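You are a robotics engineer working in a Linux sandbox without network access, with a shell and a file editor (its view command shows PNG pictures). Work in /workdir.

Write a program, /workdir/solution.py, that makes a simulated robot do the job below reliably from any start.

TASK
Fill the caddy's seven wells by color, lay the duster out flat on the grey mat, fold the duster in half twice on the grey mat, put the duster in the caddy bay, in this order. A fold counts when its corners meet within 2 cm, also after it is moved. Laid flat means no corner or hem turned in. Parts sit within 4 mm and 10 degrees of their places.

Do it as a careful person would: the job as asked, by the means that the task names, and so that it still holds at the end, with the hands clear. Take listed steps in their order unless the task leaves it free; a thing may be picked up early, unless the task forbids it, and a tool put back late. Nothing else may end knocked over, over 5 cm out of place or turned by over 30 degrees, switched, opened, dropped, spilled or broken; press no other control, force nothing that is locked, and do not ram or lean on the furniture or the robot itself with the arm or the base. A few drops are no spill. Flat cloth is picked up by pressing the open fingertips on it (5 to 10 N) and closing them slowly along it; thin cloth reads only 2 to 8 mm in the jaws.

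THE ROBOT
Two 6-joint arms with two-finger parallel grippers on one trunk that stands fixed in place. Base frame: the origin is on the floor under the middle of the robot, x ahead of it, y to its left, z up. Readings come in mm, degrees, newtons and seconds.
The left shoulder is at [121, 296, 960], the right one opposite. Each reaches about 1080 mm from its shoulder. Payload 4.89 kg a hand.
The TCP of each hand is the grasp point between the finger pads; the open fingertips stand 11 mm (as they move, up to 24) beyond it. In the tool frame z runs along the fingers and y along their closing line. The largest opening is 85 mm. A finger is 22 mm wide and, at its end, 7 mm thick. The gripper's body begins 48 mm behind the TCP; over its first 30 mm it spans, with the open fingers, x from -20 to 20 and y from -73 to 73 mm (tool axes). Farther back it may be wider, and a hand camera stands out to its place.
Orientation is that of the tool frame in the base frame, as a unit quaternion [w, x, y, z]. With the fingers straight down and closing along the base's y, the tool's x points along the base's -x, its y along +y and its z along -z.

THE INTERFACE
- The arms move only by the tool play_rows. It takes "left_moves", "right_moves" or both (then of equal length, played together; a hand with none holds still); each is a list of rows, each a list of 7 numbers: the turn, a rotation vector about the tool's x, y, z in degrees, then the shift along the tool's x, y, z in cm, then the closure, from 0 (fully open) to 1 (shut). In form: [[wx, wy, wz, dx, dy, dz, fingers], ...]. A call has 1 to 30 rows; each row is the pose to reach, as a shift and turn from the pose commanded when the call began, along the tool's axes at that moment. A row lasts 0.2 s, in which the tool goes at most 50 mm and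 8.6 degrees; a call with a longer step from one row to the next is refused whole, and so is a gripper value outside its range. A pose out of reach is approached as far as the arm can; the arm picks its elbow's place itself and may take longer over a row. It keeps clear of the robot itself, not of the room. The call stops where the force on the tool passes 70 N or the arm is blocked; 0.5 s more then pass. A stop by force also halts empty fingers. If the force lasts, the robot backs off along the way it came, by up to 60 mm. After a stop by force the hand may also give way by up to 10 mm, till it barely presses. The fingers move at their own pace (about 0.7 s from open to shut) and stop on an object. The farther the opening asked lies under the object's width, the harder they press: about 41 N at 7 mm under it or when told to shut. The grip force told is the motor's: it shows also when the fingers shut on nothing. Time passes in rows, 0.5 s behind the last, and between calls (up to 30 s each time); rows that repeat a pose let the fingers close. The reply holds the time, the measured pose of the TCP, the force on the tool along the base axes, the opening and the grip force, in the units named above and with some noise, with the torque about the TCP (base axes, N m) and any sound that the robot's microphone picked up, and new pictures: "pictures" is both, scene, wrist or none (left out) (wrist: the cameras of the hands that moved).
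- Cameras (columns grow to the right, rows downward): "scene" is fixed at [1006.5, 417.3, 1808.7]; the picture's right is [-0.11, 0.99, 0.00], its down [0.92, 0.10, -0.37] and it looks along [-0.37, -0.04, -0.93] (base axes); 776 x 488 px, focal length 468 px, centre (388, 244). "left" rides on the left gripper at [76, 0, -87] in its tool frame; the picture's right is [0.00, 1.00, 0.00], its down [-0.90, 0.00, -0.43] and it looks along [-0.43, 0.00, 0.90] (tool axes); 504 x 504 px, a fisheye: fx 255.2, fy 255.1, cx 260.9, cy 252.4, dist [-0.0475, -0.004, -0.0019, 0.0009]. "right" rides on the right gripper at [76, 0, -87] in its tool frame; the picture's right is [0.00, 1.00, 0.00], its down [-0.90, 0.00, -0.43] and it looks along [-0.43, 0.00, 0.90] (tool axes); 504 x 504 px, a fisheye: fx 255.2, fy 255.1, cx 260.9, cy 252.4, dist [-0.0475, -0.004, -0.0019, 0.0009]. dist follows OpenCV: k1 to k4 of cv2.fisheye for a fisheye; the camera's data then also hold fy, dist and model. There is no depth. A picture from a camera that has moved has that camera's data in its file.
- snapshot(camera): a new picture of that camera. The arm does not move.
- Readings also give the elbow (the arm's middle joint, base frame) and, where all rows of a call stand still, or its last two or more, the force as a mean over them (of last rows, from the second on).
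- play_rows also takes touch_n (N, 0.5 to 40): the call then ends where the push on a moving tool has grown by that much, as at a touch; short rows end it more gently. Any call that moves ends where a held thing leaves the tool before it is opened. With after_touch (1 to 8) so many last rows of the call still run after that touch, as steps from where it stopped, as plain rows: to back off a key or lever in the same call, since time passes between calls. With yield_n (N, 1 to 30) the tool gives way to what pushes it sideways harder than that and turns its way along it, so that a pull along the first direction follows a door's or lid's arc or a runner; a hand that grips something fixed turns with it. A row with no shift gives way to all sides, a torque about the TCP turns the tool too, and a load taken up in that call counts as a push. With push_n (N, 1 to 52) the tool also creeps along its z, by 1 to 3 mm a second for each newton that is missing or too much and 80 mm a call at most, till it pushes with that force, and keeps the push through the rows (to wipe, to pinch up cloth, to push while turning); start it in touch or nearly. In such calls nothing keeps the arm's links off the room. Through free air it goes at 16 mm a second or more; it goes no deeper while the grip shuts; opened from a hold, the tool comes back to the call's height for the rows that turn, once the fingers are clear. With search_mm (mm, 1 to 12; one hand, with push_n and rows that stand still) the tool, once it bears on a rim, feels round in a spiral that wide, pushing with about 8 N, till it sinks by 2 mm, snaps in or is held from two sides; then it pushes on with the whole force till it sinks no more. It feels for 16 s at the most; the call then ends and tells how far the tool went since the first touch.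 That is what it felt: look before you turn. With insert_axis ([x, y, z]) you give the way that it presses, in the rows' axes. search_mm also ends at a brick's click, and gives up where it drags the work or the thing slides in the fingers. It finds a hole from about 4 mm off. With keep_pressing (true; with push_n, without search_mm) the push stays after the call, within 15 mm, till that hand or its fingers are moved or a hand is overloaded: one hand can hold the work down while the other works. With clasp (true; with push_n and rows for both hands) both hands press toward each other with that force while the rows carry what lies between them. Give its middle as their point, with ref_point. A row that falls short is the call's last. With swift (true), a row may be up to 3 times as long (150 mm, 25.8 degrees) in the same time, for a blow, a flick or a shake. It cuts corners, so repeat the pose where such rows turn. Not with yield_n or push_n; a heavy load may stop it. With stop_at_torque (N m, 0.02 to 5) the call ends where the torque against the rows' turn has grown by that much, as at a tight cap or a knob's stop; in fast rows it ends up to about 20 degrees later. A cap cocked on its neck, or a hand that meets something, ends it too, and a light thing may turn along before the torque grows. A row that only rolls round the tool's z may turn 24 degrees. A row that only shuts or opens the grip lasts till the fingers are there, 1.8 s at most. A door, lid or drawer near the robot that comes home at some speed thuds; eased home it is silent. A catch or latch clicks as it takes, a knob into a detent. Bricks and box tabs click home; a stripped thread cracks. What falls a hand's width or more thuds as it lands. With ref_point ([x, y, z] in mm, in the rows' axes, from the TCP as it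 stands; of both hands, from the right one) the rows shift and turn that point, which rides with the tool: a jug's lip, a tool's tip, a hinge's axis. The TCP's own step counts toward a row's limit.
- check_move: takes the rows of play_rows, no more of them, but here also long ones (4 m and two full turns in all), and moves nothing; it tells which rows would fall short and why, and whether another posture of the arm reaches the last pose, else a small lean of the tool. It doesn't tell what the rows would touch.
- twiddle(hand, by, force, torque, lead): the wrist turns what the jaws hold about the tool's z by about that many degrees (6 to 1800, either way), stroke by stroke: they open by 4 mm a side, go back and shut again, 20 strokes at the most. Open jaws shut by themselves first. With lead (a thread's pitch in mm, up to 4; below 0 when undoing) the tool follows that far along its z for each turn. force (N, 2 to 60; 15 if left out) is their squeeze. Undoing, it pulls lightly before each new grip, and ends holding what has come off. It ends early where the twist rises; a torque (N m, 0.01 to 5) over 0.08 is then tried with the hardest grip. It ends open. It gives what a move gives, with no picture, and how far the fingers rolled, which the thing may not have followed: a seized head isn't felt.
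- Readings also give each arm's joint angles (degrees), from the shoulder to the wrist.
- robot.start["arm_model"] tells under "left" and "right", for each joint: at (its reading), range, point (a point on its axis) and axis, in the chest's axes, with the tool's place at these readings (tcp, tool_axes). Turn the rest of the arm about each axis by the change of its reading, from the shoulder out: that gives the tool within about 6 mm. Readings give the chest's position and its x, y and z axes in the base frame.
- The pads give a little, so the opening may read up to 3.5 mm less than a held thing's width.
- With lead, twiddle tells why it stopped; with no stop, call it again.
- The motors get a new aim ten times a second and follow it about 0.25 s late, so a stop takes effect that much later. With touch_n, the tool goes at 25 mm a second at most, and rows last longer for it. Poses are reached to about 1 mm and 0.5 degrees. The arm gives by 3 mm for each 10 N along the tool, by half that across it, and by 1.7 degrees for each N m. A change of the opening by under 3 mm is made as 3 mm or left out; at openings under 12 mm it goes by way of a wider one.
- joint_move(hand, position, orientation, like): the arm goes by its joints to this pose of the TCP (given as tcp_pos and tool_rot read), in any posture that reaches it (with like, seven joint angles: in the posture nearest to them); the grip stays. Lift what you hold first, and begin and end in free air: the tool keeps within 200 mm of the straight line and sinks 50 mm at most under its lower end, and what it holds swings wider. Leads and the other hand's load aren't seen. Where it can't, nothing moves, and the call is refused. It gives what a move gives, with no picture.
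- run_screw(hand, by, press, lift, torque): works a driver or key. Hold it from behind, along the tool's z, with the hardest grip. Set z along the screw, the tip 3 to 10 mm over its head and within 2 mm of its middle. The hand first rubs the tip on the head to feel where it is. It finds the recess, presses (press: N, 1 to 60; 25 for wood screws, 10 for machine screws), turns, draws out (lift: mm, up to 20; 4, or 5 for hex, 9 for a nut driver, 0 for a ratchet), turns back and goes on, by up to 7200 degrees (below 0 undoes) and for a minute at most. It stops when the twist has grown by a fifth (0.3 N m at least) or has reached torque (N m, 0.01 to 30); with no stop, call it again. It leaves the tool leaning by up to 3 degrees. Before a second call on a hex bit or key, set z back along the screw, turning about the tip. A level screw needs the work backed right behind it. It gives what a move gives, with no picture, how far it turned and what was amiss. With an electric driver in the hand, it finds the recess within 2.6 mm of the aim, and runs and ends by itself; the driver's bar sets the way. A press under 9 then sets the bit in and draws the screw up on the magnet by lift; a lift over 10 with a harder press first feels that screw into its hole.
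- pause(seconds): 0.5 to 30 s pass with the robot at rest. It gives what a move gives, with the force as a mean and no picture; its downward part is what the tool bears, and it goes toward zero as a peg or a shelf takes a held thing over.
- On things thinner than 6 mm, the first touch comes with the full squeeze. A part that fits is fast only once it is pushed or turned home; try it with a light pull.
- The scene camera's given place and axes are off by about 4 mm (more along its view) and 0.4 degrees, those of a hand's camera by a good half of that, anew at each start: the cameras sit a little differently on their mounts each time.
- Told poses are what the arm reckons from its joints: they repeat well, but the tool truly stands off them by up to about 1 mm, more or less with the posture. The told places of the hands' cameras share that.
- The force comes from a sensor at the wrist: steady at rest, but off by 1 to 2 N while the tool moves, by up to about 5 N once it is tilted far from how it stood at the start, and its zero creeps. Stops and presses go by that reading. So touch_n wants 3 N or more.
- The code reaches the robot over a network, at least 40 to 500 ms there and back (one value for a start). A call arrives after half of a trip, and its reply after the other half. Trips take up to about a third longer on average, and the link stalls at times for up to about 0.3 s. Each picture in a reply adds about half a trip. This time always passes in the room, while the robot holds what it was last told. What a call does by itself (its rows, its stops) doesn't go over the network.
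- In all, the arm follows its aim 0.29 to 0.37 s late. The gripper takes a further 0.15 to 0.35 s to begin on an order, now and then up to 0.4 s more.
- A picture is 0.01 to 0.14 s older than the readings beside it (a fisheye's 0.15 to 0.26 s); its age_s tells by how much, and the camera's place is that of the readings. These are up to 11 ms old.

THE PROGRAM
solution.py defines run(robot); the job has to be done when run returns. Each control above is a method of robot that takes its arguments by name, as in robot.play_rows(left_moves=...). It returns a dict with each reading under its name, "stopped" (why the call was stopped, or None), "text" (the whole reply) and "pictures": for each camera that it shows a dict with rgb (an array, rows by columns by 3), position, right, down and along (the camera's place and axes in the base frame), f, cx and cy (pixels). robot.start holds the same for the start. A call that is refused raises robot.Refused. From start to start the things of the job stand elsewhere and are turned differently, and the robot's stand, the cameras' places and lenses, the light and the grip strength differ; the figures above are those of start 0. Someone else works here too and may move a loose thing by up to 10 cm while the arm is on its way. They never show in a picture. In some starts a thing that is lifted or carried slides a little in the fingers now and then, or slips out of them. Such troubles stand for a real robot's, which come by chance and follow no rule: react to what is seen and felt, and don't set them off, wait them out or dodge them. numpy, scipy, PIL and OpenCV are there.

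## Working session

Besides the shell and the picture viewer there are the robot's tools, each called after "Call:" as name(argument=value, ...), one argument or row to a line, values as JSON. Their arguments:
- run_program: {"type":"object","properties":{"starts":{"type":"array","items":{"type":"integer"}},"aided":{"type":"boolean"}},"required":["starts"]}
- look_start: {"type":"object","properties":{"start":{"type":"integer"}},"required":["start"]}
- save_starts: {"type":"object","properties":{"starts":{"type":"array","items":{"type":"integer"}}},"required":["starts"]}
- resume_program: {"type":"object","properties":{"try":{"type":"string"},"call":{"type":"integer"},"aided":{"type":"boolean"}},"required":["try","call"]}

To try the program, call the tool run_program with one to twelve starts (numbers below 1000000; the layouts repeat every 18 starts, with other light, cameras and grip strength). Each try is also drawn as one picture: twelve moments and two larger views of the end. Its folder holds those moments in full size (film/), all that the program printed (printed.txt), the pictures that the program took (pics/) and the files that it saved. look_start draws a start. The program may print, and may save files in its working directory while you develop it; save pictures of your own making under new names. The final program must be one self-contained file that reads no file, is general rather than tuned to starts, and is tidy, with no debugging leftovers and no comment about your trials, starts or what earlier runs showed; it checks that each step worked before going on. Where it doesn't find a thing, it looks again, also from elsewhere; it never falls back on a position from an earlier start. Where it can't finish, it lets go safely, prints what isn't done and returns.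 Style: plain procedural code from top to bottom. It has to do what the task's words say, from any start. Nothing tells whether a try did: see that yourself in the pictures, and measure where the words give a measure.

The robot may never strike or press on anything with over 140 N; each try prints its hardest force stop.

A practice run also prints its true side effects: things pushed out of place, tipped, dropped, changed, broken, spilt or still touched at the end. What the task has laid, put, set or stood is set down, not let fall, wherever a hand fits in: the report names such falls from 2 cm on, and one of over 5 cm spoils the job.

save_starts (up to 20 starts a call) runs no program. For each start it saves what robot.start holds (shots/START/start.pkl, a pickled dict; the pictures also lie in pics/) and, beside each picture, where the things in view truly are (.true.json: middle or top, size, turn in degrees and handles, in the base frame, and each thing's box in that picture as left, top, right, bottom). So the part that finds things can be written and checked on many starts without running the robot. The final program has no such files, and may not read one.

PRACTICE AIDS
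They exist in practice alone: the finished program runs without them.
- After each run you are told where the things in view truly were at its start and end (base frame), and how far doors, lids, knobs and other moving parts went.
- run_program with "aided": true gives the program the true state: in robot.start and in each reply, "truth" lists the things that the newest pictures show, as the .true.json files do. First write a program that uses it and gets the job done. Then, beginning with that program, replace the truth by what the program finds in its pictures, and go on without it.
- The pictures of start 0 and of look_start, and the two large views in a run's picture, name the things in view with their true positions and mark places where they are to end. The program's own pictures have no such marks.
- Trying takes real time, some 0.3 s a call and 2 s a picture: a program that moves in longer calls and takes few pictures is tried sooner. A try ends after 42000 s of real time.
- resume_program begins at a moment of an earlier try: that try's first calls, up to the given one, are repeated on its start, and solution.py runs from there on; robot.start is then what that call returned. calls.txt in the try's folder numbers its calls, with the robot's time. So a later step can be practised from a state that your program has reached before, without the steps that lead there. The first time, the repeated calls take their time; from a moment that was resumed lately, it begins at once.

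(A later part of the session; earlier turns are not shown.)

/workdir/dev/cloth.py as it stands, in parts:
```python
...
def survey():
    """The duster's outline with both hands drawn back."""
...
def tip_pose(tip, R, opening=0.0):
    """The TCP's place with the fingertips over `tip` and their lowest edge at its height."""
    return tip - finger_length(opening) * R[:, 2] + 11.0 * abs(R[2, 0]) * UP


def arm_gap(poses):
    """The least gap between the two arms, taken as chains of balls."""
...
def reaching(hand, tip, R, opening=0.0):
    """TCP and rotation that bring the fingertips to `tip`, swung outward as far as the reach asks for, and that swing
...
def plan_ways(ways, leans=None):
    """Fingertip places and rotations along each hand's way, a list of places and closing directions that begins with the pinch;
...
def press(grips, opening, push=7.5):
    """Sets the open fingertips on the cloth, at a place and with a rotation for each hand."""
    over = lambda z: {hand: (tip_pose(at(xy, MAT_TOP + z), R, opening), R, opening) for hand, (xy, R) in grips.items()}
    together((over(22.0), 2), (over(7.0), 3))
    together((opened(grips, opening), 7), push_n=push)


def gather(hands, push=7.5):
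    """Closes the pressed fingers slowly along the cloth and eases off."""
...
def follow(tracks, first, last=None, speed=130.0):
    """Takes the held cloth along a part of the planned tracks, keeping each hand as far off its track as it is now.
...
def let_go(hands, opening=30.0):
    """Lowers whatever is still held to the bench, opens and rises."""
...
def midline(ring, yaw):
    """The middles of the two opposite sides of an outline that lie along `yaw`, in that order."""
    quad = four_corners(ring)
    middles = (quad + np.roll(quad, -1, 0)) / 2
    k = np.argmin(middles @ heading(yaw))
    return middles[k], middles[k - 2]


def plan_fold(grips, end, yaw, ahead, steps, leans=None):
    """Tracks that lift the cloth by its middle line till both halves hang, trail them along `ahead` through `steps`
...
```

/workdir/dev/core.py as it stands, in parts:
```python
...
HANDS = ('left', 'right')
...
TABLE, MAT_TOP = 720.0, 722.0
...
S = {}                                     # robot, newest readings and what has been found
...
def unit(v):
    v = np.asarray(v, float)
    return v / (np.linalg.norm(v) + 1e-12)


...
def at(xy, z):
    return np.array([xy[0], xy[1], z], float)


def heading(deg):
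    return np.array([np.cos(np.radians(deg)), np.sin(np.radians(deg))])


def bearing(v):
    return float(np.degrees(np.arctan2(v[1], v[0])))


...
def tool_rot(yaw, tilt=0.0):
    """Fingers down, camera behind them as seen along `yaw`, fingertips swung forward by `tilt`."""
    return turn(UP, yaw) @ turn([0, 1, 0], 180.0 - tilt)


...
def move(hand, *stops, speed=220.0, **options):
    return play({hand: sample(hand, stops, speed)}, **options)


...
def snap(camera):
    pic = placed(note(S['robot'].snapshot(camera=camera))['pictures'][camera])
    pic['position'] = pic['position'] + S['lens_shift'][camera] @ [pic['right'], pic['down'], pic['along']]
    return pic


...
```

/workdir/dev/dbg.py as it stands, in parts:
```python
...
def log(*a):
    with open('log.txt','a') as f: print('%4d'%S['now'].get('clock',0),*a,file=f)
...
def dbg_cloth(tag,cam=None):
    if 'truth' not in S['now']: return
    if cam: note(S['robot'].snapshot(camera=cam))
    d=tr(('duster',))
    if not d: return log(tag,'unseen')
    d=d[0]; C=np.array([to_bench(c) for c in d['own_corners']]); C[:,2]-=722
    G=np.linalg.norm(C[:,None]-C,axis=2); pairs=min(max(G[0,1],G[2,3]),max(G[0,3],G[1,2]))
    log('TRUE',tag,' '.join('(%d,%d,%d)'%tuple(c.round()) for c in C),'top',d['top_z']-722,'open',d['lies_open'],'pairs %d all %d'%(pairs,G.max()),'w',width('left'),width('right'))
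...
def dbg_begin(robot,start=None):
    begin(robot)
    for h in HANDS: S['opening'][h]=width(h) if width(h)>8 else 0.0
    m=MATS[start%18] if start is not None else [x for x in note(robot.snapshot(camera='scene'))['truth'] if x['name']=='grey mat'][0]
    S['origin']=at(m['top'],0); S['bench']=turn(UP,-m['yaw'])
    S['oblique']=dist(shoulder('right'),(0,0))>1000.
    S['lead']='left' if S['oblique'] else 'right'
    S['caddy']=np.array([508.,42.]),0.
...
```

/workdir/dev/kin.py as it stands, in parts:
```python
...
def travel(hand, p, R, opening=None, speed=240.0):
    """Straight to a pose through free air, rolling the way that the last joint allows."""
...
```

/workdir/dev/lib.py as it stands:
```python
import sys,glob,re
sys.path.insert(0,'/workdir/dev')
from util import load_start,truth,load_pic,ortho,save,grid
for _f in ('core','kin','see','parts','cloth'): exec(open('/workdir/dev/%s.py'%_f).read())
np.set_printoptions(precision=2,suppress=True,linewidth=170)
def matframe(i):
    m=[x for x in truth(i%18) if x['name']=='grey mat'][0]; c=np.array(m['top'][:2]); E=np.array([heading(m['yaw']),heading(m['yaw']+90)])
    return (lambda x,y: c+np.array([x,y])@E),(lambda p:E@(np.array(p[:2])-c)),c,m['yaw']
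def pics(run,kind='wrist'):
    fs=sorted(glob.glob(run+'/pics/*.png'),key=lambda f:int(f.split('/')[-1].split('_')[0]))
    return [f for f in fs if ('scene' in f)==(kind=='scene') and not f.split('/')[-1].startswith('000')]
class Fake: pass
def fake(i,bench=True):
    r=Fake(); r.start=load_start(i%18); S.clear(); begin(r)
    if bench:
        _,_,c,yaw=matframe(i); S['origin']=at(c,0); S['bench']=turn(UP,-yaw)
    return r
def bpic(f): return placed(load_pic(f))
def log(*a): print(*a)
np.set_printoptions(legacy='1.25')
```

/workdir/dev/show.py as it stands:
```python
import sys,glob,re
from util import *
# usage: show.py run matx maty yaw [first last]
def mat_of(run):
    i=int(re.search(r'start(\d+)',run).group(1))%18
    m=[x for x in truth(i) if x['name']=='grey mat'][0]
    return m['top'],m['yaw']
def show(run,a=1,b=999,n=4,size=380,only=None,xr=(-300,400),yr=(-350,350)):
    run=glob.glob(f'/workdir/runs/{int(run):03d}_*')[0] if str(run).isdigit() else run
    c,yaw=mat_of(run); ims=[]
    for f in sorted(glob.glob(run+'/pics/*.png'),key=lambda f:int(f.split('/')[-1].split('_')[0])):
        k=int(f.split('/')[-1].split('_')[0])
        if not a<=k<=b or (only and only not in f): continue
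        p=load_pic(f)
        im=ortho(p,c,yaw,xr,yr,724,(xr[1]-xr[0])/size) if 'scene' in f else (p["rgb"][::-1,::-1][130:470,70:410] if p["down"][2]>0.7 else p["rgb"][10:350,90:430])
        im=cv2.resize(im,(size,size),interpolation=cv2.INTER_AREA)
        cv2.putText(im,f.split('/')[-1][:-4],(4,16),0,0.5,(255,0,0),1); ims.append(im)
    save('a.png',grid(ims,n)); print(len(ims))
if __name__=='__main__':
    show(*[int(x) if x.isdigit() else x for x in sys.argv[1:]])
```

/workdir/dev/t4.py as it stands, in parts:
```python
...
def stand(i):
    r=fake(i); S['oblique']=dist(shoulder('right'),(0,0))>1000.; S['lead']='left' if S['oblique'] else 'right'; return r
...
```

```bash
cd /workdir; cat dev/kin.py dev/see.py dev/dbg.py dev/e1.py dev/e2.py dev/e3.py dev/e4.py dev/mk.sh dev/ls.sh; cat v.py
```

```text
def read_arms(start):
    """Link lengths of both arms, from the arm model."""
    arms = {}
    for hand, model in start['arm_model'].items():
        pts = np.array(model['point']) + start['chest position']
        n = np.array(model['axis'][1])
        flat = lambda v: np.linalg.norm(v - (v @ n) * n)
        along = np.array(model['axis'][5])
        tool_z = np.array(model['axis'][6])
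        wrist = pts[5] + ((pts[6] - pts[5]) @ along) * along
        arms[hand] = dict(base=pts[0], side=(wrist - pts[0]) @ n, upper=flat(pts[3] - pts[1]), fore=flat(pts[4] - pts[3]),
                          neck=flat(wrist - pts[4]), hand=abs((np.array(model['tcp']) + start['chest position'] - wrist) @ tool_z))
    return arms


def posture(hand, p, R):
    """Spare reach (mm), roll of the last joint (degrees) and the arm's joints as points, elbow up."""
    arm = S['arms'][hand]
    base = to_bench(arm['base'])
    wrist = p - arm['hand'] * R[:, 2]
    d = wrist - base
    phi = np.arctan2(d[1], d[0]) - np.arcsin(np.clip(arm['side'] / np.hypot(d[0], d[1]), -1, 1))
    out, n = np.array([np.cos(phi), np.sin(phi), 0.0]), np.array([-np.sin(phi), np.cos(phi), 0.0])
    u = unit(np.cross(R[:, 2], n))
    e = wrist - arm['neck'] * u - base
    r, h = e @ out, e[2]
    span = np.hypot(r, h)
    a, b = arm['upper'], arm['fore']
    rise = np.arctan2(h, r) + np.arccos(np.clip((a * a + span * span - b * b) / (2 * a * span), -1, 1))
    elbow = base + a * (np.cos(rise) * out + np.sin(rise) * UP)
    roll = np.degrees(np.arctan2(R[:, 1] @ -u, R[:, 0] @ -u))
    return a + b - span, roll, [base, elbow, base + r * out + h * UP, wrist - arm['neck'] * u, wrist, p]


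def travel(hand, p, R, opening=None, speed=240.0):
    """Straight to a pose through free air, rolling the way that the last joint allows."""
    p0, R0 = pose(hand)
    r0, r1 = posture(hand, p0, R0)[1], posture(hand, p, R)[1]
    n = int(abs(r1 - r0) // 24) + 1
    stops = []
    for t in np.arange(1, n) / n:
        q, z = p0 + t * (p - p0), unit(R0[:, 2] + t * (R[:, 2] - R0[:, 2]))
        y = unit(np.cross(z, [1.0, 0.0, 0.0]))
        Q = np.column_stack([np.cross(y, z), y, z])
        stops.append((q, Q @ turn(UP, posture(hand, q, Q)[1] - r0 - t * (r1 - r0)), opening))
    return move(hand, *stops, (p, R, opening), speed=speed)


def margin(hand, p, R):
    """How far (mm) a pose stays from the arm's limits and from the walls."""
    spare, roll, joints = posture(hand, p, R)
    arm = np.array(joints[1:5])[:, :2] + ARM_RADIUS
    bulk = (p + HAND_BULK @ R.T)[:, :2] + 22.0
    return min(spare - 6.0, 2.0 * (169.0 - abs(roll)), np.min(WALLS - arm), np.min(WALLS - bulk))


def shoulder(hand):
    return to_bench(S['arms'][hand]['base'])


def park(hand, wider=0.0):
    """Draws a hand back from the bench, out of the other's way and of the scene camera's view."""
    yaw = wider + (130.0 if hand == 'left' else 90.0)
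    p = at(shoulder(hand)[:2] + 420.0 * heading(yaw), 1050.0)
    if np.linalg.norm(pose(hand)[0] - p) > 20.0:
        travel(hand, p, tool_rot(yaw))


def look(hand):
    move(hand, (None, None, None, 1))
    return snap(hand)


def look_from(hand, spot, height, opening=None):
    """A picture of the hand's camera from about this place, the camera above the fingers."""
    ahead = bearing(spot[:2] - shoulder(hand)[:2])
    side = 1.0 if posture(hand, *pose(hand))[1] > -90.0 else -1.0
    options = []
    for short in (0.0, 60.0, 120.0, 200.0):
        for tilt in (12.0, 24.0):
            for yaw in ahead + np.arange(-90.0, 91.0, 10.0):
                R = reach_rot(yaw, tilt)
                p = at(spot[:2] - (0.25 * (height - TABLE) + short) * heading(yaw), height) - R @ LENS
                roll = posture(hand, p, R)[1]
                if margin(hand, p, R) > 0:
                    options.append((short + tilt + abs(yaw - ahead) / 3 + 40 * (roll * side < 0), p, R))
    if not options:
        raise Trouble('a place on the bench is out of sight')
    travel(hand, *min(options, key=lambda o: o[0])[1:], opening)
    return look(hand)


def project(pic, points):
    """Pixels of points given in the base frame."""
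    d = np.asarray(points, float) - pic['position']
    x, y, z = d @ pic['right'], d @ pic['down'], d @ pic['along']
    if pic.get('model') == 'fisheye':
        r = np.hypot(x, y) + 1e-9
        t = np.arctan2(r, z)
        k = np.polyval([*pic['dist'][::-1], 1.0], t * t) * t / r
        k = np.where(t < 1.08, k, 1e3)
    else:
        k = 1.0 / np.maximum(z, 1e-3)
    return np.stack([pic['cx'] + pic['f'] * k * x, pic['cy'] + pic.get('fy', pic['f']) * k * y], -1)


def colours(pic, xy, z):
    """What the picture shows at a grid of places at height z; NaN out of view."""
    uv = project(pic, np.dstack([xy, np.broadcast_to(z, xy.shape[:2])])).astype(np.float32)
    return cv2.remap(pic['rgb'].astype(np.float32), uv[..., 0], uv[..., 1], cv2.INTER_LINEAR, borderValue=(np.nan,) * 3)


def tone(rgb):
    return np.log(rgb + 25.0)


def fit_ring(pic, centre, z, radius, slack=3.0):
    """Centre, radius and edge share of the round edge nearest to a guess."""
    centre = np.array(centre[:2], float)
    rays = heading(np.arange(0, 360, 5.0)).T
    for reach in (slack, 1.5):
        radii = radius + np.arange(-reach - 0.5, reach + 0.6, 0.125)
        patch = np.nan_to_num(np.sqrt(colours(pic, centre + rays[:, None] * radii[None, :, None], z)))
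        edge = np.linalg.norm(patch[:, 8:] - patch[:, :-8], axis=2)
        edge = cv2.GaussianBlur(edge, (7, 1), 1.5)
        found, strength = radii[4:-4][edge.argmax(1)], edge.max(1)
        A = np.column_stack([rays, np.ones(len(rays))])
        trust = np.minimum(strength / 1.0, 1.0)
        fit = np.array([0.0, 0.0, np.median(found)])
        for scale in (reach, 1.0, 0.5, 0.3, 0.3, 0.3):
            w = trust / (1 + ((A @ fit - found) / scale) ** 2) + 1e-6
            fit = np.linalg.lstsq(A * w[:, None], found * w, rcond=None)[0]
        centre, radius = centre + fit[:2], fit[2]
    return centre, radius, float(np.mean((abs(A @ fit - found) < 0.6) & (strength > 0.25)))


def plan_grid(centre, half, step, yaw=0.0):
    """Places of a top view's pixels: columns along the frame's x, rows along its y."""
    xs, ys = (np.arange(-round(h / step), round(h / step) + 1) * step for h in half)
    return np.asarray(centre[:2], float) + np.dstack(np.meshgrid(xs, ys)) @ axes(yaw)


def contrast(image, blur):
    """Light and dark against the surroundings, from -1 to 1; 0 out of view."""
    grey = tone(image.mean(2))
    seen = np.isfinite(grey).astype(np.float32)
    grey = np.nan_to_num(grey)
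    around = cv2.GaussianBlur(grey, (0, 0), blur) / (cv2.GaussianBlur(seen, (0, 0), blur) + 1e-6)
    return (np.tanh((grey - around) / 0.15) * seen).astype(np.float32)


def best_match(field, grid, pattern, yaws):
    """Score, place and turn at which a pattern fits a top view best."""
    side = int(np.hypot(*pattern.shape)) // 2
    middle = (np.array(pattern.shape[::-1]) - 1) / 2
    best = (-1.0, None, None)
    for yaw in yaws:
        A = axes(yaw).T
        turned = cv2.warpAffine(pattern, np.column_stack([A, side - A @ middle]), (2 * side + 1, 2 * side + 1))
        score = cv2.filter2D(field, -1, turned, borderType=cv2.BORDER_CONSTANT) / np.sum(pattern ** 2)
        spot = np.unravel_index(score.argmax(), score.shape)
        best = max(best, (float(score[spot]), grid[spot], float(yaw)), key=lambda b: b[0])
    return best


def mat_edges(pic, centre, yaw, slack):
    """Points on the mat's outline near a guess of it, with the outward direction there."""
    along = np.linspace(-0.9, 0.9, 30)
    sides = np.array([[1.0, 0.0], [0.0, 1.0], [-1.0, 0.0], [0.0, -1.0]])
    spots = np.concatenate([(side + along[:, None] * side[::-1]) * MAT_HALF for side in sides]) @ axes(yaw) + centre
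    outward = np.repeat(sides, len(along), axis=0)
    steps = np.arange(-slack - 3, slack + 3.1, 0.5)
    strip = colours(pic, spots[:, None] + (outward @ axes(yaw))[:, None] * steps[None, :, None], MAT_TOP).mean(2)
    rise = cv2.GaussianBlur(np.nan_to_num(strip[:, 12:] - strip[:, :-12]), (9, 1), 2.0)
    good = (rise.max(1) > 25) & np.isfinite(strip).all(1)
    return (spots + outward @ axes(yaw) * steps[6:-6][rise.argmax(1)][:, None])[good], outward[good]


def fit_mat(pic, centre, yaw):
    """The mat's middle and turn from its outline, and the share of the outline that fits."""
    for slack in (14.0, 6.0):
        points, outward = mat_edges(pic, centre, yaw, slack)
        if len(points) < 20:
            return centre, yaw, 0.0
        miss = lambda v: np.sum((points - v[:2]) @ axes(v[2]).T * outward, 1) - abs(outward) @ MAT_HALF * v[3]
        fit = least_squares(miss, [*centre, yaw, 1.0], loss='cauchy', f_scale=1.5).x
        centre, yaw = fit[:2], fit[2]
    return centre, yaw, np.sum(abs(miss(fit)) < 2.5) / 120


def find_mat(pic):
    grid = plan_grid((750.0, 150.0), (600.0, 800.0), 6.0)
    drawn = np.where((abs(plan_grid((0, 0), MAT_HALF + 36, 6.0)) < MAT_HALF).all(2), 60.0, 160.0)
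    _, centre, yaw = best_match(contrast(colours(pic, grid, MAT_TOP), 3.0), grid, contrast(drawn[..., None], 3.0), np.arange(0, 180, 3))
    return fit_mat(pic, centre, yaw if heading(yaw + 90.0) @ centre > 0 else yaw - 180.0)


def without_hand(pic):
    """A hand camera's picture with the rows that show the fingers blanked."""
    rgb = pic['rgb'].astype(np.float32)
    rgb[int(pic['cy']) + 14:] = np.nan
    return {**pic, 'rgb': rgb}


def true_up(hand, pic):
    """Corrects the hand camera's sideways place by the seam between the shut fingers."""
    p, R = pose(hand)
    across, along = np.meshgrid(np.arange(-12.0, 12.0, 0.1), np.arange(-2.0, 16.0))
    points = p + np.dstack([np.full_like(across, 11.0), across, along]) @ R.T
    profile = ndimage.gaussian_filter1d(tone(colours(pic, points[..., :2], points[..., 2])).mean((0, 2)), 3.0)
    dip = np.minimum(profile[:-50], profile[50:]) - profile[25:-25]
    if dip.max() > 0.12:
        S['lens_shift'][hand][0] -= across[0, 25 + dip.argmax()]
    log('true_up', hand, dip.max().round(2), S['lens_shift']) #DBG


def colour_gap(a, b, shade=0.4):
    """Difference of two tones, in which light and shade count by this share only."""
    d = a - b
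    return np.linalg.norm(d - (1.0 - shade) * d.mean(-1, keepdims=True), axis=-1)


import time
T0=time.time()
def log(*a):
    with open('log.txt','a') as f: print('%4d'%S['now'].get('clock',0),*a,file=f)
def tr(name):
    return [x for x in S['now'].get('truth') or [] if x['name'] in name]
def dbg_part(xy,R):
    T=[to_bench(x['centre'])[:2] for x in tr(('paint pot','wax stick'))]
    if T:
        d=xy-min(T,key=lambda t:dist(t,xy)); log('  seen-true along,left',(axes(bearing(R[:,2]))@d).round(1))
def dbg_parts():
    if 'truth' not in S['now']: return
    S['now'].update(truth=S['robot'].snapshot(camera='scene').get('truth'))
    log('  parts',[(int(x['size'][0]),to_bench(x['centre']).round().astype(int).tolist(),x['tilt']) for x in tr(('paint pot','wax stick'))])
DROP=set()
def dbg_drop(hand,k):
    if k not in DROP: return False
    DROP.discard(k); p,R=pose(hand)
    move(hand,(p,turn(at(heading(bearing(R[:,2])+30+S['now']['clock']*37%120),0),-34 if k<3 else -20)@R)); move(hand,(None,None,width(hand)+8,1),(None,None,None,4)); move(hand,(p,R,0.0)); return True
np.set_printoptions(precision=2,suppress=True,linewidth=170,legacy='1.25')
def dbg_cloth(tag,cam=None):
    if 'truth' not in S['now']: return
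    if cam: note(S['robot'].snapshot(camera=cam))
    d=tr(('duster',))
    if not d: return log(tag,'unseen')
    d=d[0]; C=np.array([to_bench(c) for c in d['own_corners']]); C[:,2]-=722
    G=np.linalg.norm(C[:,None]-C,axis=2); pairs=min(max(G[0,1],G[2,3]),max(G[0,3],G[1,2]))
    log('TRUE',tag,' '.join('(%d,%d,%d)'%tuple(c.round()) for c in C),'top',d['top_z']-722,'open',d['lies_open'],'pairs %d all %d'%(pairs,G.max()),'w',width('left'),width('right'))
MATS=[{'top': [582.0, 547.0, 722.0], 'yaw': -45.0}, {'top': [798.0, 25.0, 722.0], 'yaw': -90.0}, {'top': [582.0, 547.0, 722.0], 'yaw': -45.0}, {'top': [798.0, 25.0, 722.0], 'yaw': -90.0}, {'top': [582.0, 547.0, 722.0], 'yaw': -45.0}, {'top': [582.0, 547.0, 722.0], 'yaw': -45.0}, {'top': [798.0, -25.0, 722.0], 'yaw': -90.0}, {'top': [798.0, -25.0, 722.0], 'yaw': -90.0}, {'top': [582.0, 547.0, 722.0], 'yaw': -45.0}, {'top': [798.0, -125.0, 722.0], 'yaw': -90.0}, {'top': [798.0, 25.0, 722.0], 'yaw': -90.0}, {'top': [582.0, 547.0, 722.0], 'yaw': -45.0}, {'top': [798.0, -25.0, 722.0], 'yaw': -90.0}, {'top': [582.0, 547.0, 722.0], 'yaw': -45.0}, {'top': [798.0, -25.0, 722.0], 'yaw': -90.0}, {'top': [798.0, -25.0, 722.0], 'yaw': -90.0}, {'top': [798.0, 25.0, 722.0], 'yaw': -90.0}, {'top': [582.0, 547.0, 722.0], 'yaw': -45.0}]
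def dbg_begin(robot,start=None):
    begin(robot)
    for h in HANDS: S['opening'][h]=width(h) if width(h)>8 else 0.0
    m=MATS[start%18] if start is not None else [x for x in note(robot.snapshot(camera='scene'))['truth'] if x['name']=='grey mat'][0]
    S['origin']=at(m['top'],0); S['bench']=turn(UP,-m['yaw'])
    S['oblique']=dist(shoulder('right'),(0,0))>1000.
    S['lead']='left' if S['oblique'] else 'right'
    S['caddy']=np.array([508.,42.]),0.
V={}


def run(robot):
    dbg_begin(robot)
    V['tries']=7
    try:
        lay_flat()
    except Trouble as e: log(e)


def run(robot):
    dbg_begin(robot)
    try:
        log(fold_once(survey()))
        log(fold_again(survey()))
        ring=survey(); log(share(ring),four_corners(ring).round().tolist())
    except Trouble as e: log(e)


def run(robot):
    begin(robot)
    centre,yaw,q=find_mat(placed(robot.start['pictures']['scene']))
    S['origin']=at(centre,0); S['bench']=turn(UP,-yaw)
    _,c,cy=find_caddy(placed(robot.start['pictures']['scene']),(0,50),(750,330))
    S['caddy']=c,cy
    hand=min(HANDS,key=lambda h:dist(shoulder(h),c))
    park('left' if hand=='right' else 'right')
    DROP.update([int(centre[0]*100)%3,3+int(centre[1]*100)%4])
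    try:
        fill_wells(hand)
    except Trouble as e: print(e)
    dbg_parts()
    print(S['now']['clock'],time.time()-T0)


def run(robot):
    dbg_begin(robot)
    try:
        log(fold_again(survey()))
        ring=survey(); log(share(ring),four_corners(ring).round().tolist())
    except Trouble as e: log(e)
cd /workdir/dev; cat core.py kin.py see.py parts.py cloth.py "$@" > ../solution.py; python3 -m py_compile ../solution.py
# ls.sh RUN pattern-to-drop starts...
r=$1; d=$2; shift; shift
for s in "$@"; do echo == $s; sed 's/array//g; s/out of reach, approached as far as the arm can//; s/  */ /g' /workdir/runs/${r}_start$s/log.txt | grep -v "$d" | cut -c1-140; donecat: v.py: No such file or directory
```

View /workdir/start0/pics/000_scene.png

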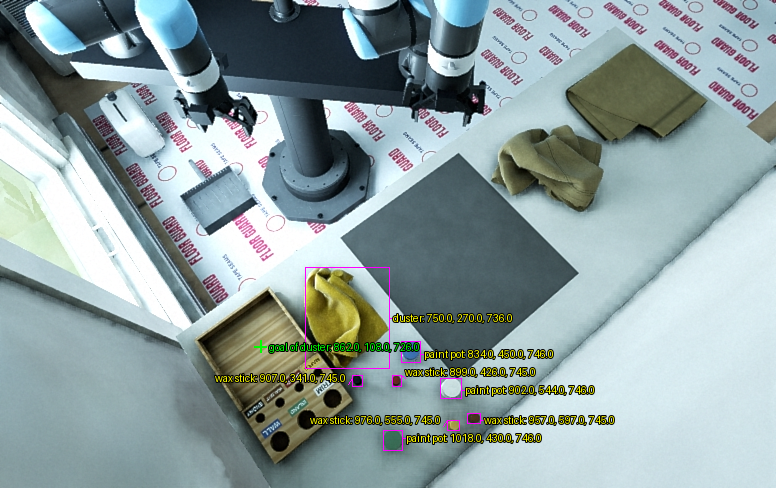

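```bash
cd /workdir; cat dev/v.py; cat dev/e5.py; tail -5 runs/069_start9/calls.txt; sed -n 74,84p runs/069_start9/calls.txt | cut -c1-150; sh dev/ls.sh 069 'xxx' 9
```

```text
import sys
from show import *
# v.py RUN[:start] [first last cols size] : scene pics as plan, wrist pics raw
a=sys.argv[1].split(':'); run=glob.glob('/workdir/runs/%03d_*%s'%(int(a[0]),(a+[''])[1]))[0]
x=[int(v) for v in sys.argv[2:6]]; x+= [1,999,4,330][len(x):]
show(run,*x,only=(sys.argv[6:]+[None])[0],xr=(-240,280),yr=(-280,240))
print(''.join(l[:170].rstrip('\n')+'\n' for l in open(run+'/log.txt').readlines()[-45:]))


def run(robot):
    dbg_begin(robot,9)
    h='right'
    xy=np.array([98.,-200.]); R=tool_rot(82.)
    travel(h,tip_pose(at(xy,790.),R),R,50.)
    press({h:(xy,R)},50.); gather([h])
    move(h,(tip_pose(at(xy+[30,0],745.),R),R),(tip_pose(at(xy+[270,-20],745.),R),R),(tip_pose(at(xy+[270,-20],730.),R),R),speed=120.)
    let_go([h]); park(h); dbg_cloth('dragged','scene')
    d=tr(('duster',))[0]; C=np.array([to_bench(c)[:2] for c in d['own_corners']])
    u=unit(C[2]-C[3]); xy=C[2]-60*u+22*heading(bearing(u)-90); R=tool_rot(bearing(u)+90)
    log(xy)
    travel(h,tip_pose(at(xy,790.),R),R,44.)
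    press({h:(xy,R)},44.); gather([h]); dbg_cloth('gathered',h)
    move(h,(pose(h)[0]+60*UP,)); dbg_cloth('up',h)
76 210.7 s play_rows
77 212.1 s play_rows
78 216.8 s play_rows
79 220.5 s play_rows
80 220.8 s snapshot
74 206.2 s play_rows
75 209.1 s play_rows
76 210.7 s play_rows
77 212.1 s play_rows
78 216.8 s play_rows
79 220.5 s play_rows
80 220.8 s snapshot
== 9
 169 TRUE survey (-144,89,13) (146,89,10) (151,-203,6) (-140,-203,5) top 13.0 open 0.99 pairs 291 all 415 w 60.0 59.6
 179 fold 1 [-140.72 -54.57] [154.51 -59.36]
 179 TRUE flat (-144,89,13) (146,89,10) (151,-203,6) (-140,-203,5) top 13.0 open 0.99 pairs 291 all 415 w 60.0 0.0
 198 gathered [(7.3, 2.0), (7.7, 2.0)] 
 212 True
 220 TRUE survey (-151,-146,1) (140,-101,1) (141,-101,14) (-145,-145,7) top 14.0 open 0.51 pairs 13 all 295 w 29.6 30.0
 220 0.504640347379835 [[-147.32 -146.18]
 [ 150.23 -104.86]
 [ 127.09 43.44]
 [-169.04 1.41]]
```

```bash
cd /workdir; cat > dev/e5.py <<'EOF'


def run(robot):
    dbg_begin(robot)
    ring=survey()
    hem, crease = midline(ring, 90.0)
    if S['oblique']: hem,crease=crease,hem
    log(hem,crease)
    far, near = 'right','left'
    inward = unit(crease - hem)
    cl=bearing(inward) - 90.0
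    grips = {near: (crease - 100 * inward, cl), far: (crease - 15 * inward, cl)}
    tracks = plan_fold(grips, np.array([100.0, -110.0]), 90.0, 0.0, [(260.0, 125.0), (150.0, 93.0)], {near: 14.0, far: -14.0})
    log(tracks is not None)
    grips = {hand: (grips[hand][0], reaching(hand, *tracks[hand][0])[1]) for hand in (far, near)}
    xy,R=grips[far]
    travel(far, tip_pose(at(xy, MAT_TOP + 70.0), R), R, 44.)
    # watcher
    Q=tool_rot(bearing(inward),50.)
    travel(near, tip_pose(at(hem-70*inward,MAT_TOP+25),Q),Q,85.)
    press({far:grips[far]},44.); gather([far]); dbg_cloth('gathered',near)
    for h in (35,55,75):
        move(far,(tip_pose(at(xy-h*h/270*inward,MAT_TOP+h),R),R),(None,None,None,1),speed=80.)
        dbg_cloth('up %d'%h,near); snap('scene')
EOF
sh dev/mk.sh dbg.py e5.py
```

```text
(no output)
```

Call:
resume_program(
  try="069_start9",
  call=80,
  aided=true,
)

```text
start 9: the program crashed; ended at 222 s after 2 calls; force stops 0; side effects: none; picture: runs/079_start9/film.png
truly, at the start (base frame, mm): paint pot middle [837.0, -380.0, 746.0], turned 84.0 degrees; paint pot middle [1025.0, -562.0, 746.0], turned 155.0 degrees; paint pot middle [904.0, -407.0, 746.0], turned 91.0 degrees; wax stick middle [984.0, -450.0, 745.0], turned -4.0 degrees; wax stick middle [886.0, -360.0, 745.0], turned -100.0 degrees; wax stick middle [1026.0, -389.0, 745.0], turned -118.0 degrees; wax stick middle [878.0, -458.0, 745.0], turned -95.0 degrees; duster middle [693.0, -421.0, 735.0], its own corners [[646.0, -349.0, 721.0], [598.0, -427.0, 720.0], [822.0, -448.0, 721.0], [801.0, -345.0, 722.0]], 34% lying open; grey mat top [798.0, -125.0, 722.0], turned -90.0 degrees; caddy bay top [686.0, -633.0, 726.0], turned -90.0 degrees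; touch-up caddy middle [748.0, -633.0, 738.0], turned -90.0 degrees; work shorts middle [768.0, 230.0, 746.0], its own corners (two of the hem, then the upper outer ends) [[845.0, 202.0, 721.0], [668.0, 194.0, 721.0], [779.0, 234.0, 741.0], [789.0, 205.0, 748.0]], the middle of its top edge [840.0, 189.0, 744.0], 21% lying open
truly, at the end (base frame, mm): paint pot middle [837.0, -380.0, 746.0], turned 84.0 degrees; paint pot middle [1025.0, -562.0, 746.0], turned 155.0 degrees; paint pot middle [904.0, -407.0, 746.0], turned 91.0 degrees; wax stick middle [984.0, -450.0, 745.0], turned -4.0 degrees; wax stick middle [886.0, -360.0, 745.0], turned -100.0 degrees; wax stick middle [1026.0, -389.0, 745.0], turned -118.0 degrees; wax stick middle [878.0, -458.0, 745.0], turned -95.0 degrees; duster middle [742.0, -112.0, 724.0], its own corners [[652.0, 26.0, 723.0], [697.0, -265.0, 723.0], [697.0, -266.0, 736.0], [653.0, 20.0, 729.0]], 51% lying open; grey mat top [798.0, -125.0, 722.0], turned -90.0 degrees; caddy bay top [686.0, -633.0, 726.0], turned -90.0 degrees
Traceback (most recent call last):
  File "solution.py", line 1385, in run
    grips = {hand: (grips[hand][0], reaching(hand, *tracks[hand][0])[1]) for hand in (far, near)}
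                                                    ~~~~~~^^^^^^
TypeError: 'NoneType' object is not subscriptable
```

```bash
cd /workdir; cat dev/t4.py dev/t8.py; cat runs/079_start9/log.txt
```

```text
from lib import *
def stand(i):
    r=fake(i); S['oblique']=dist(shoulder('right'),(0,0))>1000.; S['lead']='left' if S['oblique'] else 'right'; return r
def rep(tag,T):
    if not T: return print(tag,None)
    print(tag,{h:[(int(np.degrees(np.arccos(-R[2,2]))),int(posture(h,p,R)[1])) for p,R in t] for h,t in T.items()},[int(min(999,arm_gap(dict(zip(T,P))))) for P in zip(*T.values())])
if __name__=='__main__':
  for i in range(18):
    r=stand(i); ring=duster_outline(placed(r.start['pictures']['scene']))
    d=[x for x in truth(i) if x['name']=='duster'][0]; c3=to_bench(d['own_corners'][3])
    C=sorted(likely_corners(ring),key=lambda c:c[0]+ring[c[1]][0]/40)
    print(i,int(shoulder('right')[0]),round(share(ring),2),c3[:2].round(),[(round(c[0],1),ring[c[1]].round()) for c in C[:3]])
  for i in (0,1,8):
    stand(i); ring=duster_outline(bpic(pics('/workdir/runs/008_start%d'%i,'scene')[-1])); ring=ring+[100,80]
    C=likely_corners(ring); print(i,round(share(ring),2),[(round(c[0],1),ring[c[1]].round()) for c in C])
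    for a,b in zip(C,C[1:]+C[:1]): rep(' ',plan_lay(ring,a,b)[0])
from t4 import *
V={}
def rep(T):
    if not T: return print(None)
    P={h:[reaching(h,*s) for s in t] for h,t in T.items()}
    for h in P: print('  ',h,[(s,int(posture(h,p,R)[1])) for p,R,s in P[h]])
    print('   gap',[int(arm_gap({'left':x[:2],'right':y[:2]})) for x,y in zip(P['left'],P['right'])])
for i in (5,9,1):
    stand(i); c=np.array([40.*S['oblique'],-104.]); inward=heading(90); hem=c-149*inward
    far, near = sorted(HANDS, key=lambda hand: hand != S['lead'])
    grips = {near: (hem + 12.0 * inward, bearing(inward) - 90.0), far: (c - 15.0 * inward, bearing(inward) - 90.0)}
    ahead = 10.0 if S['oblique'] else 0.0
    print(i); rep(plan_fold(grips, np.array([150.0 if S['oblique'] else 100.0, -110.0]), ahead + (90.0 if far == 'right' else -90.0), ahead, [(260.0, 125.0), (150.0, 93.0)], {near: 0., far: -25.}))
    if i==5: rep(plan_fold({'left':(np.array([-2.,85]),8.),'right':(np.array([31.,-161]),8.)},np.array([40.0, -116.0]), 0.0, 125.0, [(215.0, 118.0), (140.0, 92.0)]))
 220 TRUE survey (-151,-146,1) (140,-101,1) (141,-101,14) (-145,-145,7) top 14.0 open 0.51 pairs 13 all 295 w 29.6 30.0
 220 [   1.38 -125.49] [-21.    22.47]
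 220 False
```

```bash
cd /workdir/dev; cat lib.py; cat > t9.py <<'EOF'
from t4 import *
V={}
for i in (9,1,5):
  stand(i)
  for yaw in (0,45,90,135):   # direction from left hand to right hand is yaw-? 
    out=[]
    for sep in (70,85,100):
      for lean in (14,22,30):
        c=np.array([0.,-50.]); d=heading(yaw-90*S['oblique']-45*0)
        if yaw==135: d=heading(-45-90*S['oblique'])
        ways={'left':[(at(c-sep/2*d,MAT_TOP),bearing(d)-90),(at(c-sep/2*d,MAT_TOP+160),bearing(d)-90)],'right':[(at(c+sep/2*d,MAT_TOP),bearing(d)-90),(at(c+sep/2*d,MAT_TOP+160),bearing(d)-90)]}
        T=plan_ways(ways,{'left':lean,'right':-lean})
        out.append('%d/%d:%s'%(sep,lean,'-' if not T else int(min(arm_gap({h:reaching(h,*T[h][k])[:2] for h in T}) for k in (0,1)))))
    print(i,int(bearing(d)),' '.join(out))
EOF
python3 t9.py
```

```text
import sys,glob,re
sys.path.insert(0,'/workdir/dev')
from util import load_start,truth,load_pic,ortho,save,grid
for _f in ('core','kin','see','parts','cloth'): exec(open('/workdir/dev/%s.py'%_f).read())
np.set_printoptions(precision=2,suppress=True,linewidth=170)
def matframe(i):
    m=[x for x in truth(i%18) if x['name']=='grey mat'][0]; c=np.array(m['top'][:2]); E=np.array([heading(m['yaw']),heading(m['yaw']+90)])
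    return (lambda x,y: c+np.array([x,y])@E),(lambda p:E@(np.array(p[:2])-c)),c,m['yaw']
def pics(run,kind='wrist'):
    fs=sorted(glob.glob(run+'/pics/*.png'),key=lambda f:int(f.split('/')[-1].split('_')[0]))
    return [f for f in fs if ('scene' in f)==(kind=='scene') and not f.split('/')[-1].startswith('000')]
class Fake: pass
def fake(i,bench=True):
    r=Fake(); r.start=load_start(i%18); S.clear(); begin(r)
    if bench:
        _,_,c,yaw=matframe(i); S['origin']=at(c,0); S['bench']=turn(UP,-yaw)
    return r
def bpic(f): return placed(load_pic(f))
def log(*a): print(*a)
np.set_printoptions(legacy='1.25')
9 0 70/14:21 70/22:27 70/30:33 85/14:36 85/22:42 85/30:48 100/14:51 100/22:57 100/30:63
9 45 70/14:21 70/22:27 70/30:33 85/14:36 85/22:26 85/30:48 100/14:51 100/22:41 100/30:63
9 90 70/14:- 70/22:- 70/30:28 85/14:- 85/22:19 85/30:42 100/14:- 100/22:34 100/30:51
9 -45 70/14:21 70/22:27 70/30:31 85/14:36 85/22:25 85/30:41 100/14:51 100/22:39 100/30:56
1 0 70/14:21 70/22:27 70/30:33 85/14:36 85/22:42 85/30:48 100/14:51 100/22:57 100/30:63
1 45 70/14:21 70/22:27 70/30:33 85/14:36 85/22:26 85/30:48 100/14:51 100/22:41 100/30:63
1 90 70/14:- 70/22:23 70/30:26 85/14:- 85/22:37 85/30:20 100/14:14 100/22:14 100/30:28
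1 -45 70/14:21 70/22:27 70/30:33 85/14:36 85/22:26 85/30:48 100/14:51 100/22:41 100/30:63
5 -90 70/14:26 70/22:24 70/30:33 85/14:16 85/22:32 85/30:48 100/14:25 100/22:47 100/30:59
5 -45 70/14:27 70/22:28 70/30:34 85/14:20 85/22:39 85/30:48 100/14:31 100/22:52 100/30:63
5 0 70/14:- 70/22:- 70/30:- 85/14:- 85/22:- 85/30:- 100/14:- 100/22:- 100/30:-
5 -135 70/14:- 70/22:- 70/30:- 85/14:- 85/22:- 85/30:- 100/14:- 100/22:- 100/30:-
```

```bash
cd /workdir; sed -i 's/{near: 14.0, far: -14.0}/{near: 28.0, far: -24.0}/' dev/e5.py; cat > dev/t8.py <<'EOF'
from t4 import *
V={}
stand(9)
hem=np.array([1.4,-125.5]); crease=np.array([-21,22.5]); inward=unit(crease-hem); cl=bearing(inward)-90
for ln,lf in ((14,-14),(28,-14),(28,-24),(22,-22),(30,-30),(10,-30),(0,-30)):
  grips = {'left': (crease - 100 * inward, cl), 'right': (crease - 15 * inward, cl)}
  print(ln,lf,plan_fold(grips, np.array([100.0, -110.0]), 90.0, 0.0, [(260.0, 125.0), (150.0, 93.0)], {'left': ln, 'right': lf}) is not None)
EOF
cd dev; python3 t8.py
```

```text
14 -14 False
  plan 0.0 0.0
28 -14 True
  plan 0.0 0.0
28 -24 True
  plan 0.0 0.0
22 -22 True
  plan 0.0 0.0
30 -30 True
10 -30 False
0 -30 False
```

```bash
cd /workdir; sed -i 's/{near: 28.0, far: -24.0}/{near: 28.0, far: -14.0}/' dev/e5.py; sh dev/mk.sh dbg.py e5.py
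```

```text
(no output)
```

Call:
resume_program(
  try="069_start9",
  call=80,
  aided=true,
)

```text
start 9: the program ran to its end; ended at 256 s after 18 calls; force stops 0; side effects: tu cloth is still touched; picture: runs/080_start9/film.png
truly, at the start (base frame, mm): paint pot middle [837.0, -380.0, 746.0], turned 84.0 degrees; paint pot middle [1025.0, -562.0, 746.0], turned 155.0 degrees; paint pot middle [904.0, -407.0, 746.0], turned 91.0 degrees; wax stick middle [984.0, -450.0, 745.0], turned -4.0 degrees; wax stick middle [886.0, -360.0, 745.0], turned -100.0 degrees; wax stick middle [1026.0, -389.0, 745.0], turned -118.0 degrees; wax stick middle [878.0, -458.0, 745.0], turned -95.0 degrees; duster middle [693.0, -421.0, 735.0], its own corners [[646.0, -349.0, 721.0], [598.0, -427.0, 720.0], [822.0, -448.0, 721.0], [801.0, -345.0, 722.0]], 34% lying open; grey mat top [798.0, -125.0, 722.0], turned -90.0 degrees; caddy bay top [686.0, -633.0, 726.0], turned -90.0 degrees; touch-up caddy middle [748.0, -633.0, 738.0], turned -90.0 degrees; work shorts middle [768.0, 230.0, 746.0], its own corners (two of the hem, then the upper outer ends) [[845.0, 202.0, 721.0], [668.0, 194.0, 721.0], [779.0, 234.0, 741.0], [789.0, 205.0, 748.0]], the middle of its top edge [840.0, 189.0, 744.0], 21% lying open
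truly, at the end (base frame, mm): paint pot middle [837.0, -380.0, 746.0], turned 84.0 degrees; paint pot middle [1025.0, -562.0, 746.0], turned 155.0 degrees; paint pot middle [904.0, -407.0, 746.0], turned 91.0 degrees; wax stick middle [984.0, -450.0, 745.0], turned -4.0 degrees; wax stick middle [886.0, -360.0, 745.0], turned -100.0 degrees; wax stick middle [1026.0, -389.0, 745.0], turned -118.0 degrees; wax stick middle [878.0, -458.0, 745.0], turned -95.0 degrees; duster middle [751.0, -112.0, 751.0], its own corners [[678.0, 1.0, 723.0], [718.0, -242.0, 723.0], [723.0, -233.0, 734.0], [682.0, -11.0, 730.0]], 35% lying open; grey mat top [798.0, -125.0, 722.0], turned -90.0 degrees; caddy bay top [686.0, -633.0, 726.0], turned -90.0 degrees; work shorts middle [768.0, 230.0, 746.0], its own corners (two of the hem, then the upper outer ends) [[845.0, 202.0, 721.0], [668.0, 194.0, 721.0], [779.0, 234.0, 741.0], [789.0, 205.0, 748.0]], the middle of its top edge [840.0, 189.0, 744.0], 21% lying open
```

```bash
cd /workdir/dev; python3 v.py 80:9 82 999 4 380
```

```text
10
 220 TRUE survey (-151,-146,1) (140,-101,1) (141,-101,14) (-145,-145,7) top 14.0 open 0.51 pairs 13 all 295 w 29.6 30.0
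 220 [   1.38 -125.49] [-21.    22.47]
 220   plan 0.0 0.0
 220 True
 246   gathered [(9.1, 5.6)] 
 248 TRUE gathered (-143,-132,1) (132,-87,1) (125,-81,12) (-131,-127,8) top 39.0 open 0.45 pairs 14 all 278 w 85.2 2.4
 250 TRUE up 35 (-138,-129,1) (129,-84,1) (121,-78,12) (-126,-124,8) top 52.0 open 0.42 pairs 14 all 270 w 85.2 2.4
 253 TRUE up 55 (-133,-124,1) (126,-82,1) (117,-76,12) (-120,-119,9) top 72.0 open 0.39 pairs 16 all 262 w 85.2 2.4
 255 TRUE up 75 (-126,-120,1) (117,-80,1) (108,-75,12) (-114,-116,8) top 92.0 open 0.35 pairs 15 all 246 w 85.2 2.4
```

View /workdir/my/a.png

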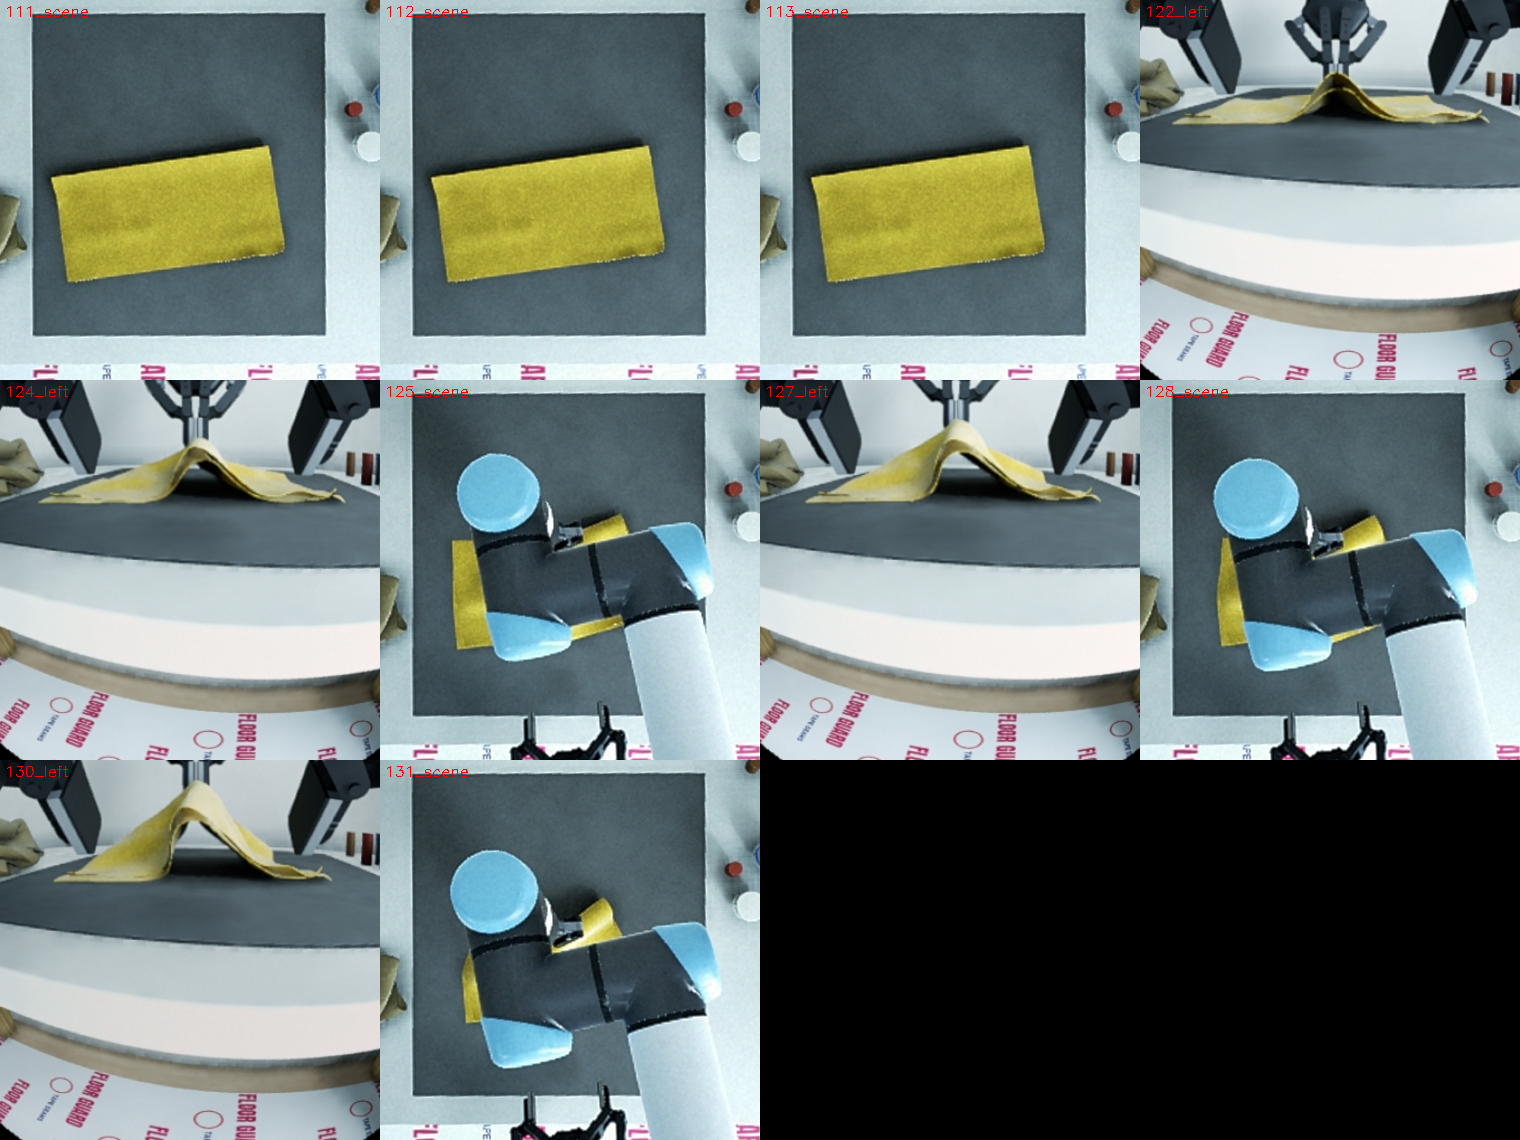

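```bash
cd /workdir; cat > dev/e5.py <<'EOF'


def run(robot):
    dbg_begin(robot)
    ring=survey()
    hem, crease = midline(ring, 90.0)
    far, near = 'right','left'
    inward = unit(crease - hem)
    cl=bearing(inward) - 90.0
    grips = {near: (crease - 125 * inward, cl), far: (crease - 15 * inward, cl)}
    tracks = plan_fold(grips, np.array([100.0, -90.0]), 90.0, 0.0, [(260.0, 125.0), (150.0, 93.0)], {near: 16.0, far: -10.0})
    grips = {hand: (grips[hand][0], reaching(hand, *tracks[hand][0])[1]) for hand in (far, near)}
    W=32.
    xy,R=grips[far]
    travel(far, tip_pose(at(xy, MAT_TOP + 70.0), R), R, W)
    nxy,Q=grips[near]
    travel(near, tip_pose(at(nxy, MAT_TOP + 70.0), Q), Q, 75.)
    press({far:grips[far]},W); gather([far]); dbg_cloth('gathered',near)
    h=25.
    move(far,(tip_pose(at(xy,MAT_TOP+h),R),R),speed=80.); dbg_cloth('up',near)
    z=14.
    move(near,(tip_pose(at(nxy,MAT_TOP+z),Q,75.),Q,75.,5),(None,None,None,1)); dbg_cloth('astride',near)
    move(near,*[(tip_pose(at(nxy,MAT_TOP+z),Q,w),Q,w,2) for w in np.linspace(65,0,6)],(None,None,None,3)); dbg_cloth('shut',near)
    done = follow(tracks, 1, 6)
    dbg_cloth('hanging', near); snap(far)
    done = done and follow(tracks, 6, 8)
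    dbg_cloth('trailing', near)
    done = done and follow(tracks, 8)
    dbg_cloth('down', near)
    let_go(HANDS)
    survey()
EOF
sh dev/mk.sh dbg.py e5.py
```

```text
(no output)
```

Call:
resume_program(
  try="069_start9",
  call=80,
  aided=true,
)

```text
start 9: the program crashed; ended at 222 s after 2 calls; force stops 0; side effects: none; picture: runs/081_start9/film.png
truly, at the start (base frame, mm): paint pot middle [837.0, -380.0, 746.0], turned 84.0 degrees; paint pot middle [1025.0, -562.0, 746.0], turned 155.0 degrees; paint pot middle [904.0, -407.0, 746.0], turned 91.0 degrees; wax stick middle [984.0, -450.0, 745.0], turned -4.0 degrees; wax stick middle [886.0, -360.0, 745.0], turned -100.0 degrees; wax stick middle [1026.0, -389.0, 745.0], turned -118.0 degrees; wax stick middle [878.0, -458.0, 745.0], turned -95.0 degrees; duster middle [693.0, -421.0, 735.0], its own corners [[646.0, -349.0, 721.0], [598.0, -427.0, 720.0], [822.0, -448.0, 721.0], [801.0, -345.0, 722.0]], 34% lying open; grey mat top [798.0, -125.0, 722.0], turned -90.0 degrees; caddy bay top [686.0, -633.0, 726.0], turned -90.0 degrees; touch-up caddy middle [748.0, -633.0, 738.0], turned -90.0 degrees; work shorts middle [768.0, 230.0, 746.0], its own corners (two of the hem, then the upper outer ends) [[845.0, 202.0, 721.0], [668.0, 194.0, 721.0], [779.0, 234.0, 741.0], [789.0, 205.0, 748.0]], the middle of its top edge [840.0, 189.0, 744.0], 21% lying open
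truly, at the end (base frame, mm): paint pot middle [837.0, -380.0, 746.0], turned 84.0 degrees; paint pot middle [1025.0, -562.0, 746.0], turned 155.0 degrees; paint pot middle [904.0, -407.0, 746.0], turned 91.0 degrees; wax stick middle [984.0, -450.0, 745.0], turned -4.0 degrees; wax stick middle [886.0, -360.0, 745.0], turned -100.0 degrees; wax stick middle [1026.0, -389.0, 745.0], turned -118.0 degrees; wax stick middle [878.0, -458.0, 745.0], turned -95.0 degrees; duster middle [742.0, -112.0, 724.0], its own corners [[652.0, 26.0, 723.0], [697.0, -265.0, 723.0], [697.0, -266.0, 736.0], [653.0, 20.0, 729.0]], 51% lying open; grey mat top [798.0, -125.0, 722.0], turned -90.0 degrees; caddy bay top [686.0, -633.0, 726.0], turned -90.0 degrees
Traceback (most recent call last):
  File "solution.py", line 1382, in run
    grips = {hand: (grips[hand][0], reaching(hand, *tracks[hand][0])[1]) for hand in (far, near)}
                                                    ~~~~~~^^^^^^
TypeError: 'NoneType' object is not subscriptable
```

```bash
cd /workdir/dev; python3 v.py 81:9 114 999 4 330
```

```text
Traceback (most recent call last):
  File "/workdir/dev/v.py", line 6, in <module>
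    show(run,*x,only=(sys.argv[6:]+[None])[0],xr=(-240,280),yr=(-280,240))
    ~~~~^^^^^^^^^^^^^^^^^^^^^^^^^^^^^^^^^^^^^^^^^^^^^^^^^^^^^^^^^^^^^^^^^^
  File "/workdir/dev/show.py", line 18, in show
    save('a.png',grid(ims,n)); print(len(ims))
                 ~~~~^^^^^^^
  File "/workdir/dev/util.py", line 30, in grid
    return np.vstack([np.hstack(ims[i:i+n]) for i in range(0,len(ims),n)])
           ~~~~~~~~~^^^^^^^^^^^^^^^^^^^^^^^^^^^^^^^^^^^^^^^^^^^^^^^^^^^^^^
ValueError: need at least one array to concatenate
```

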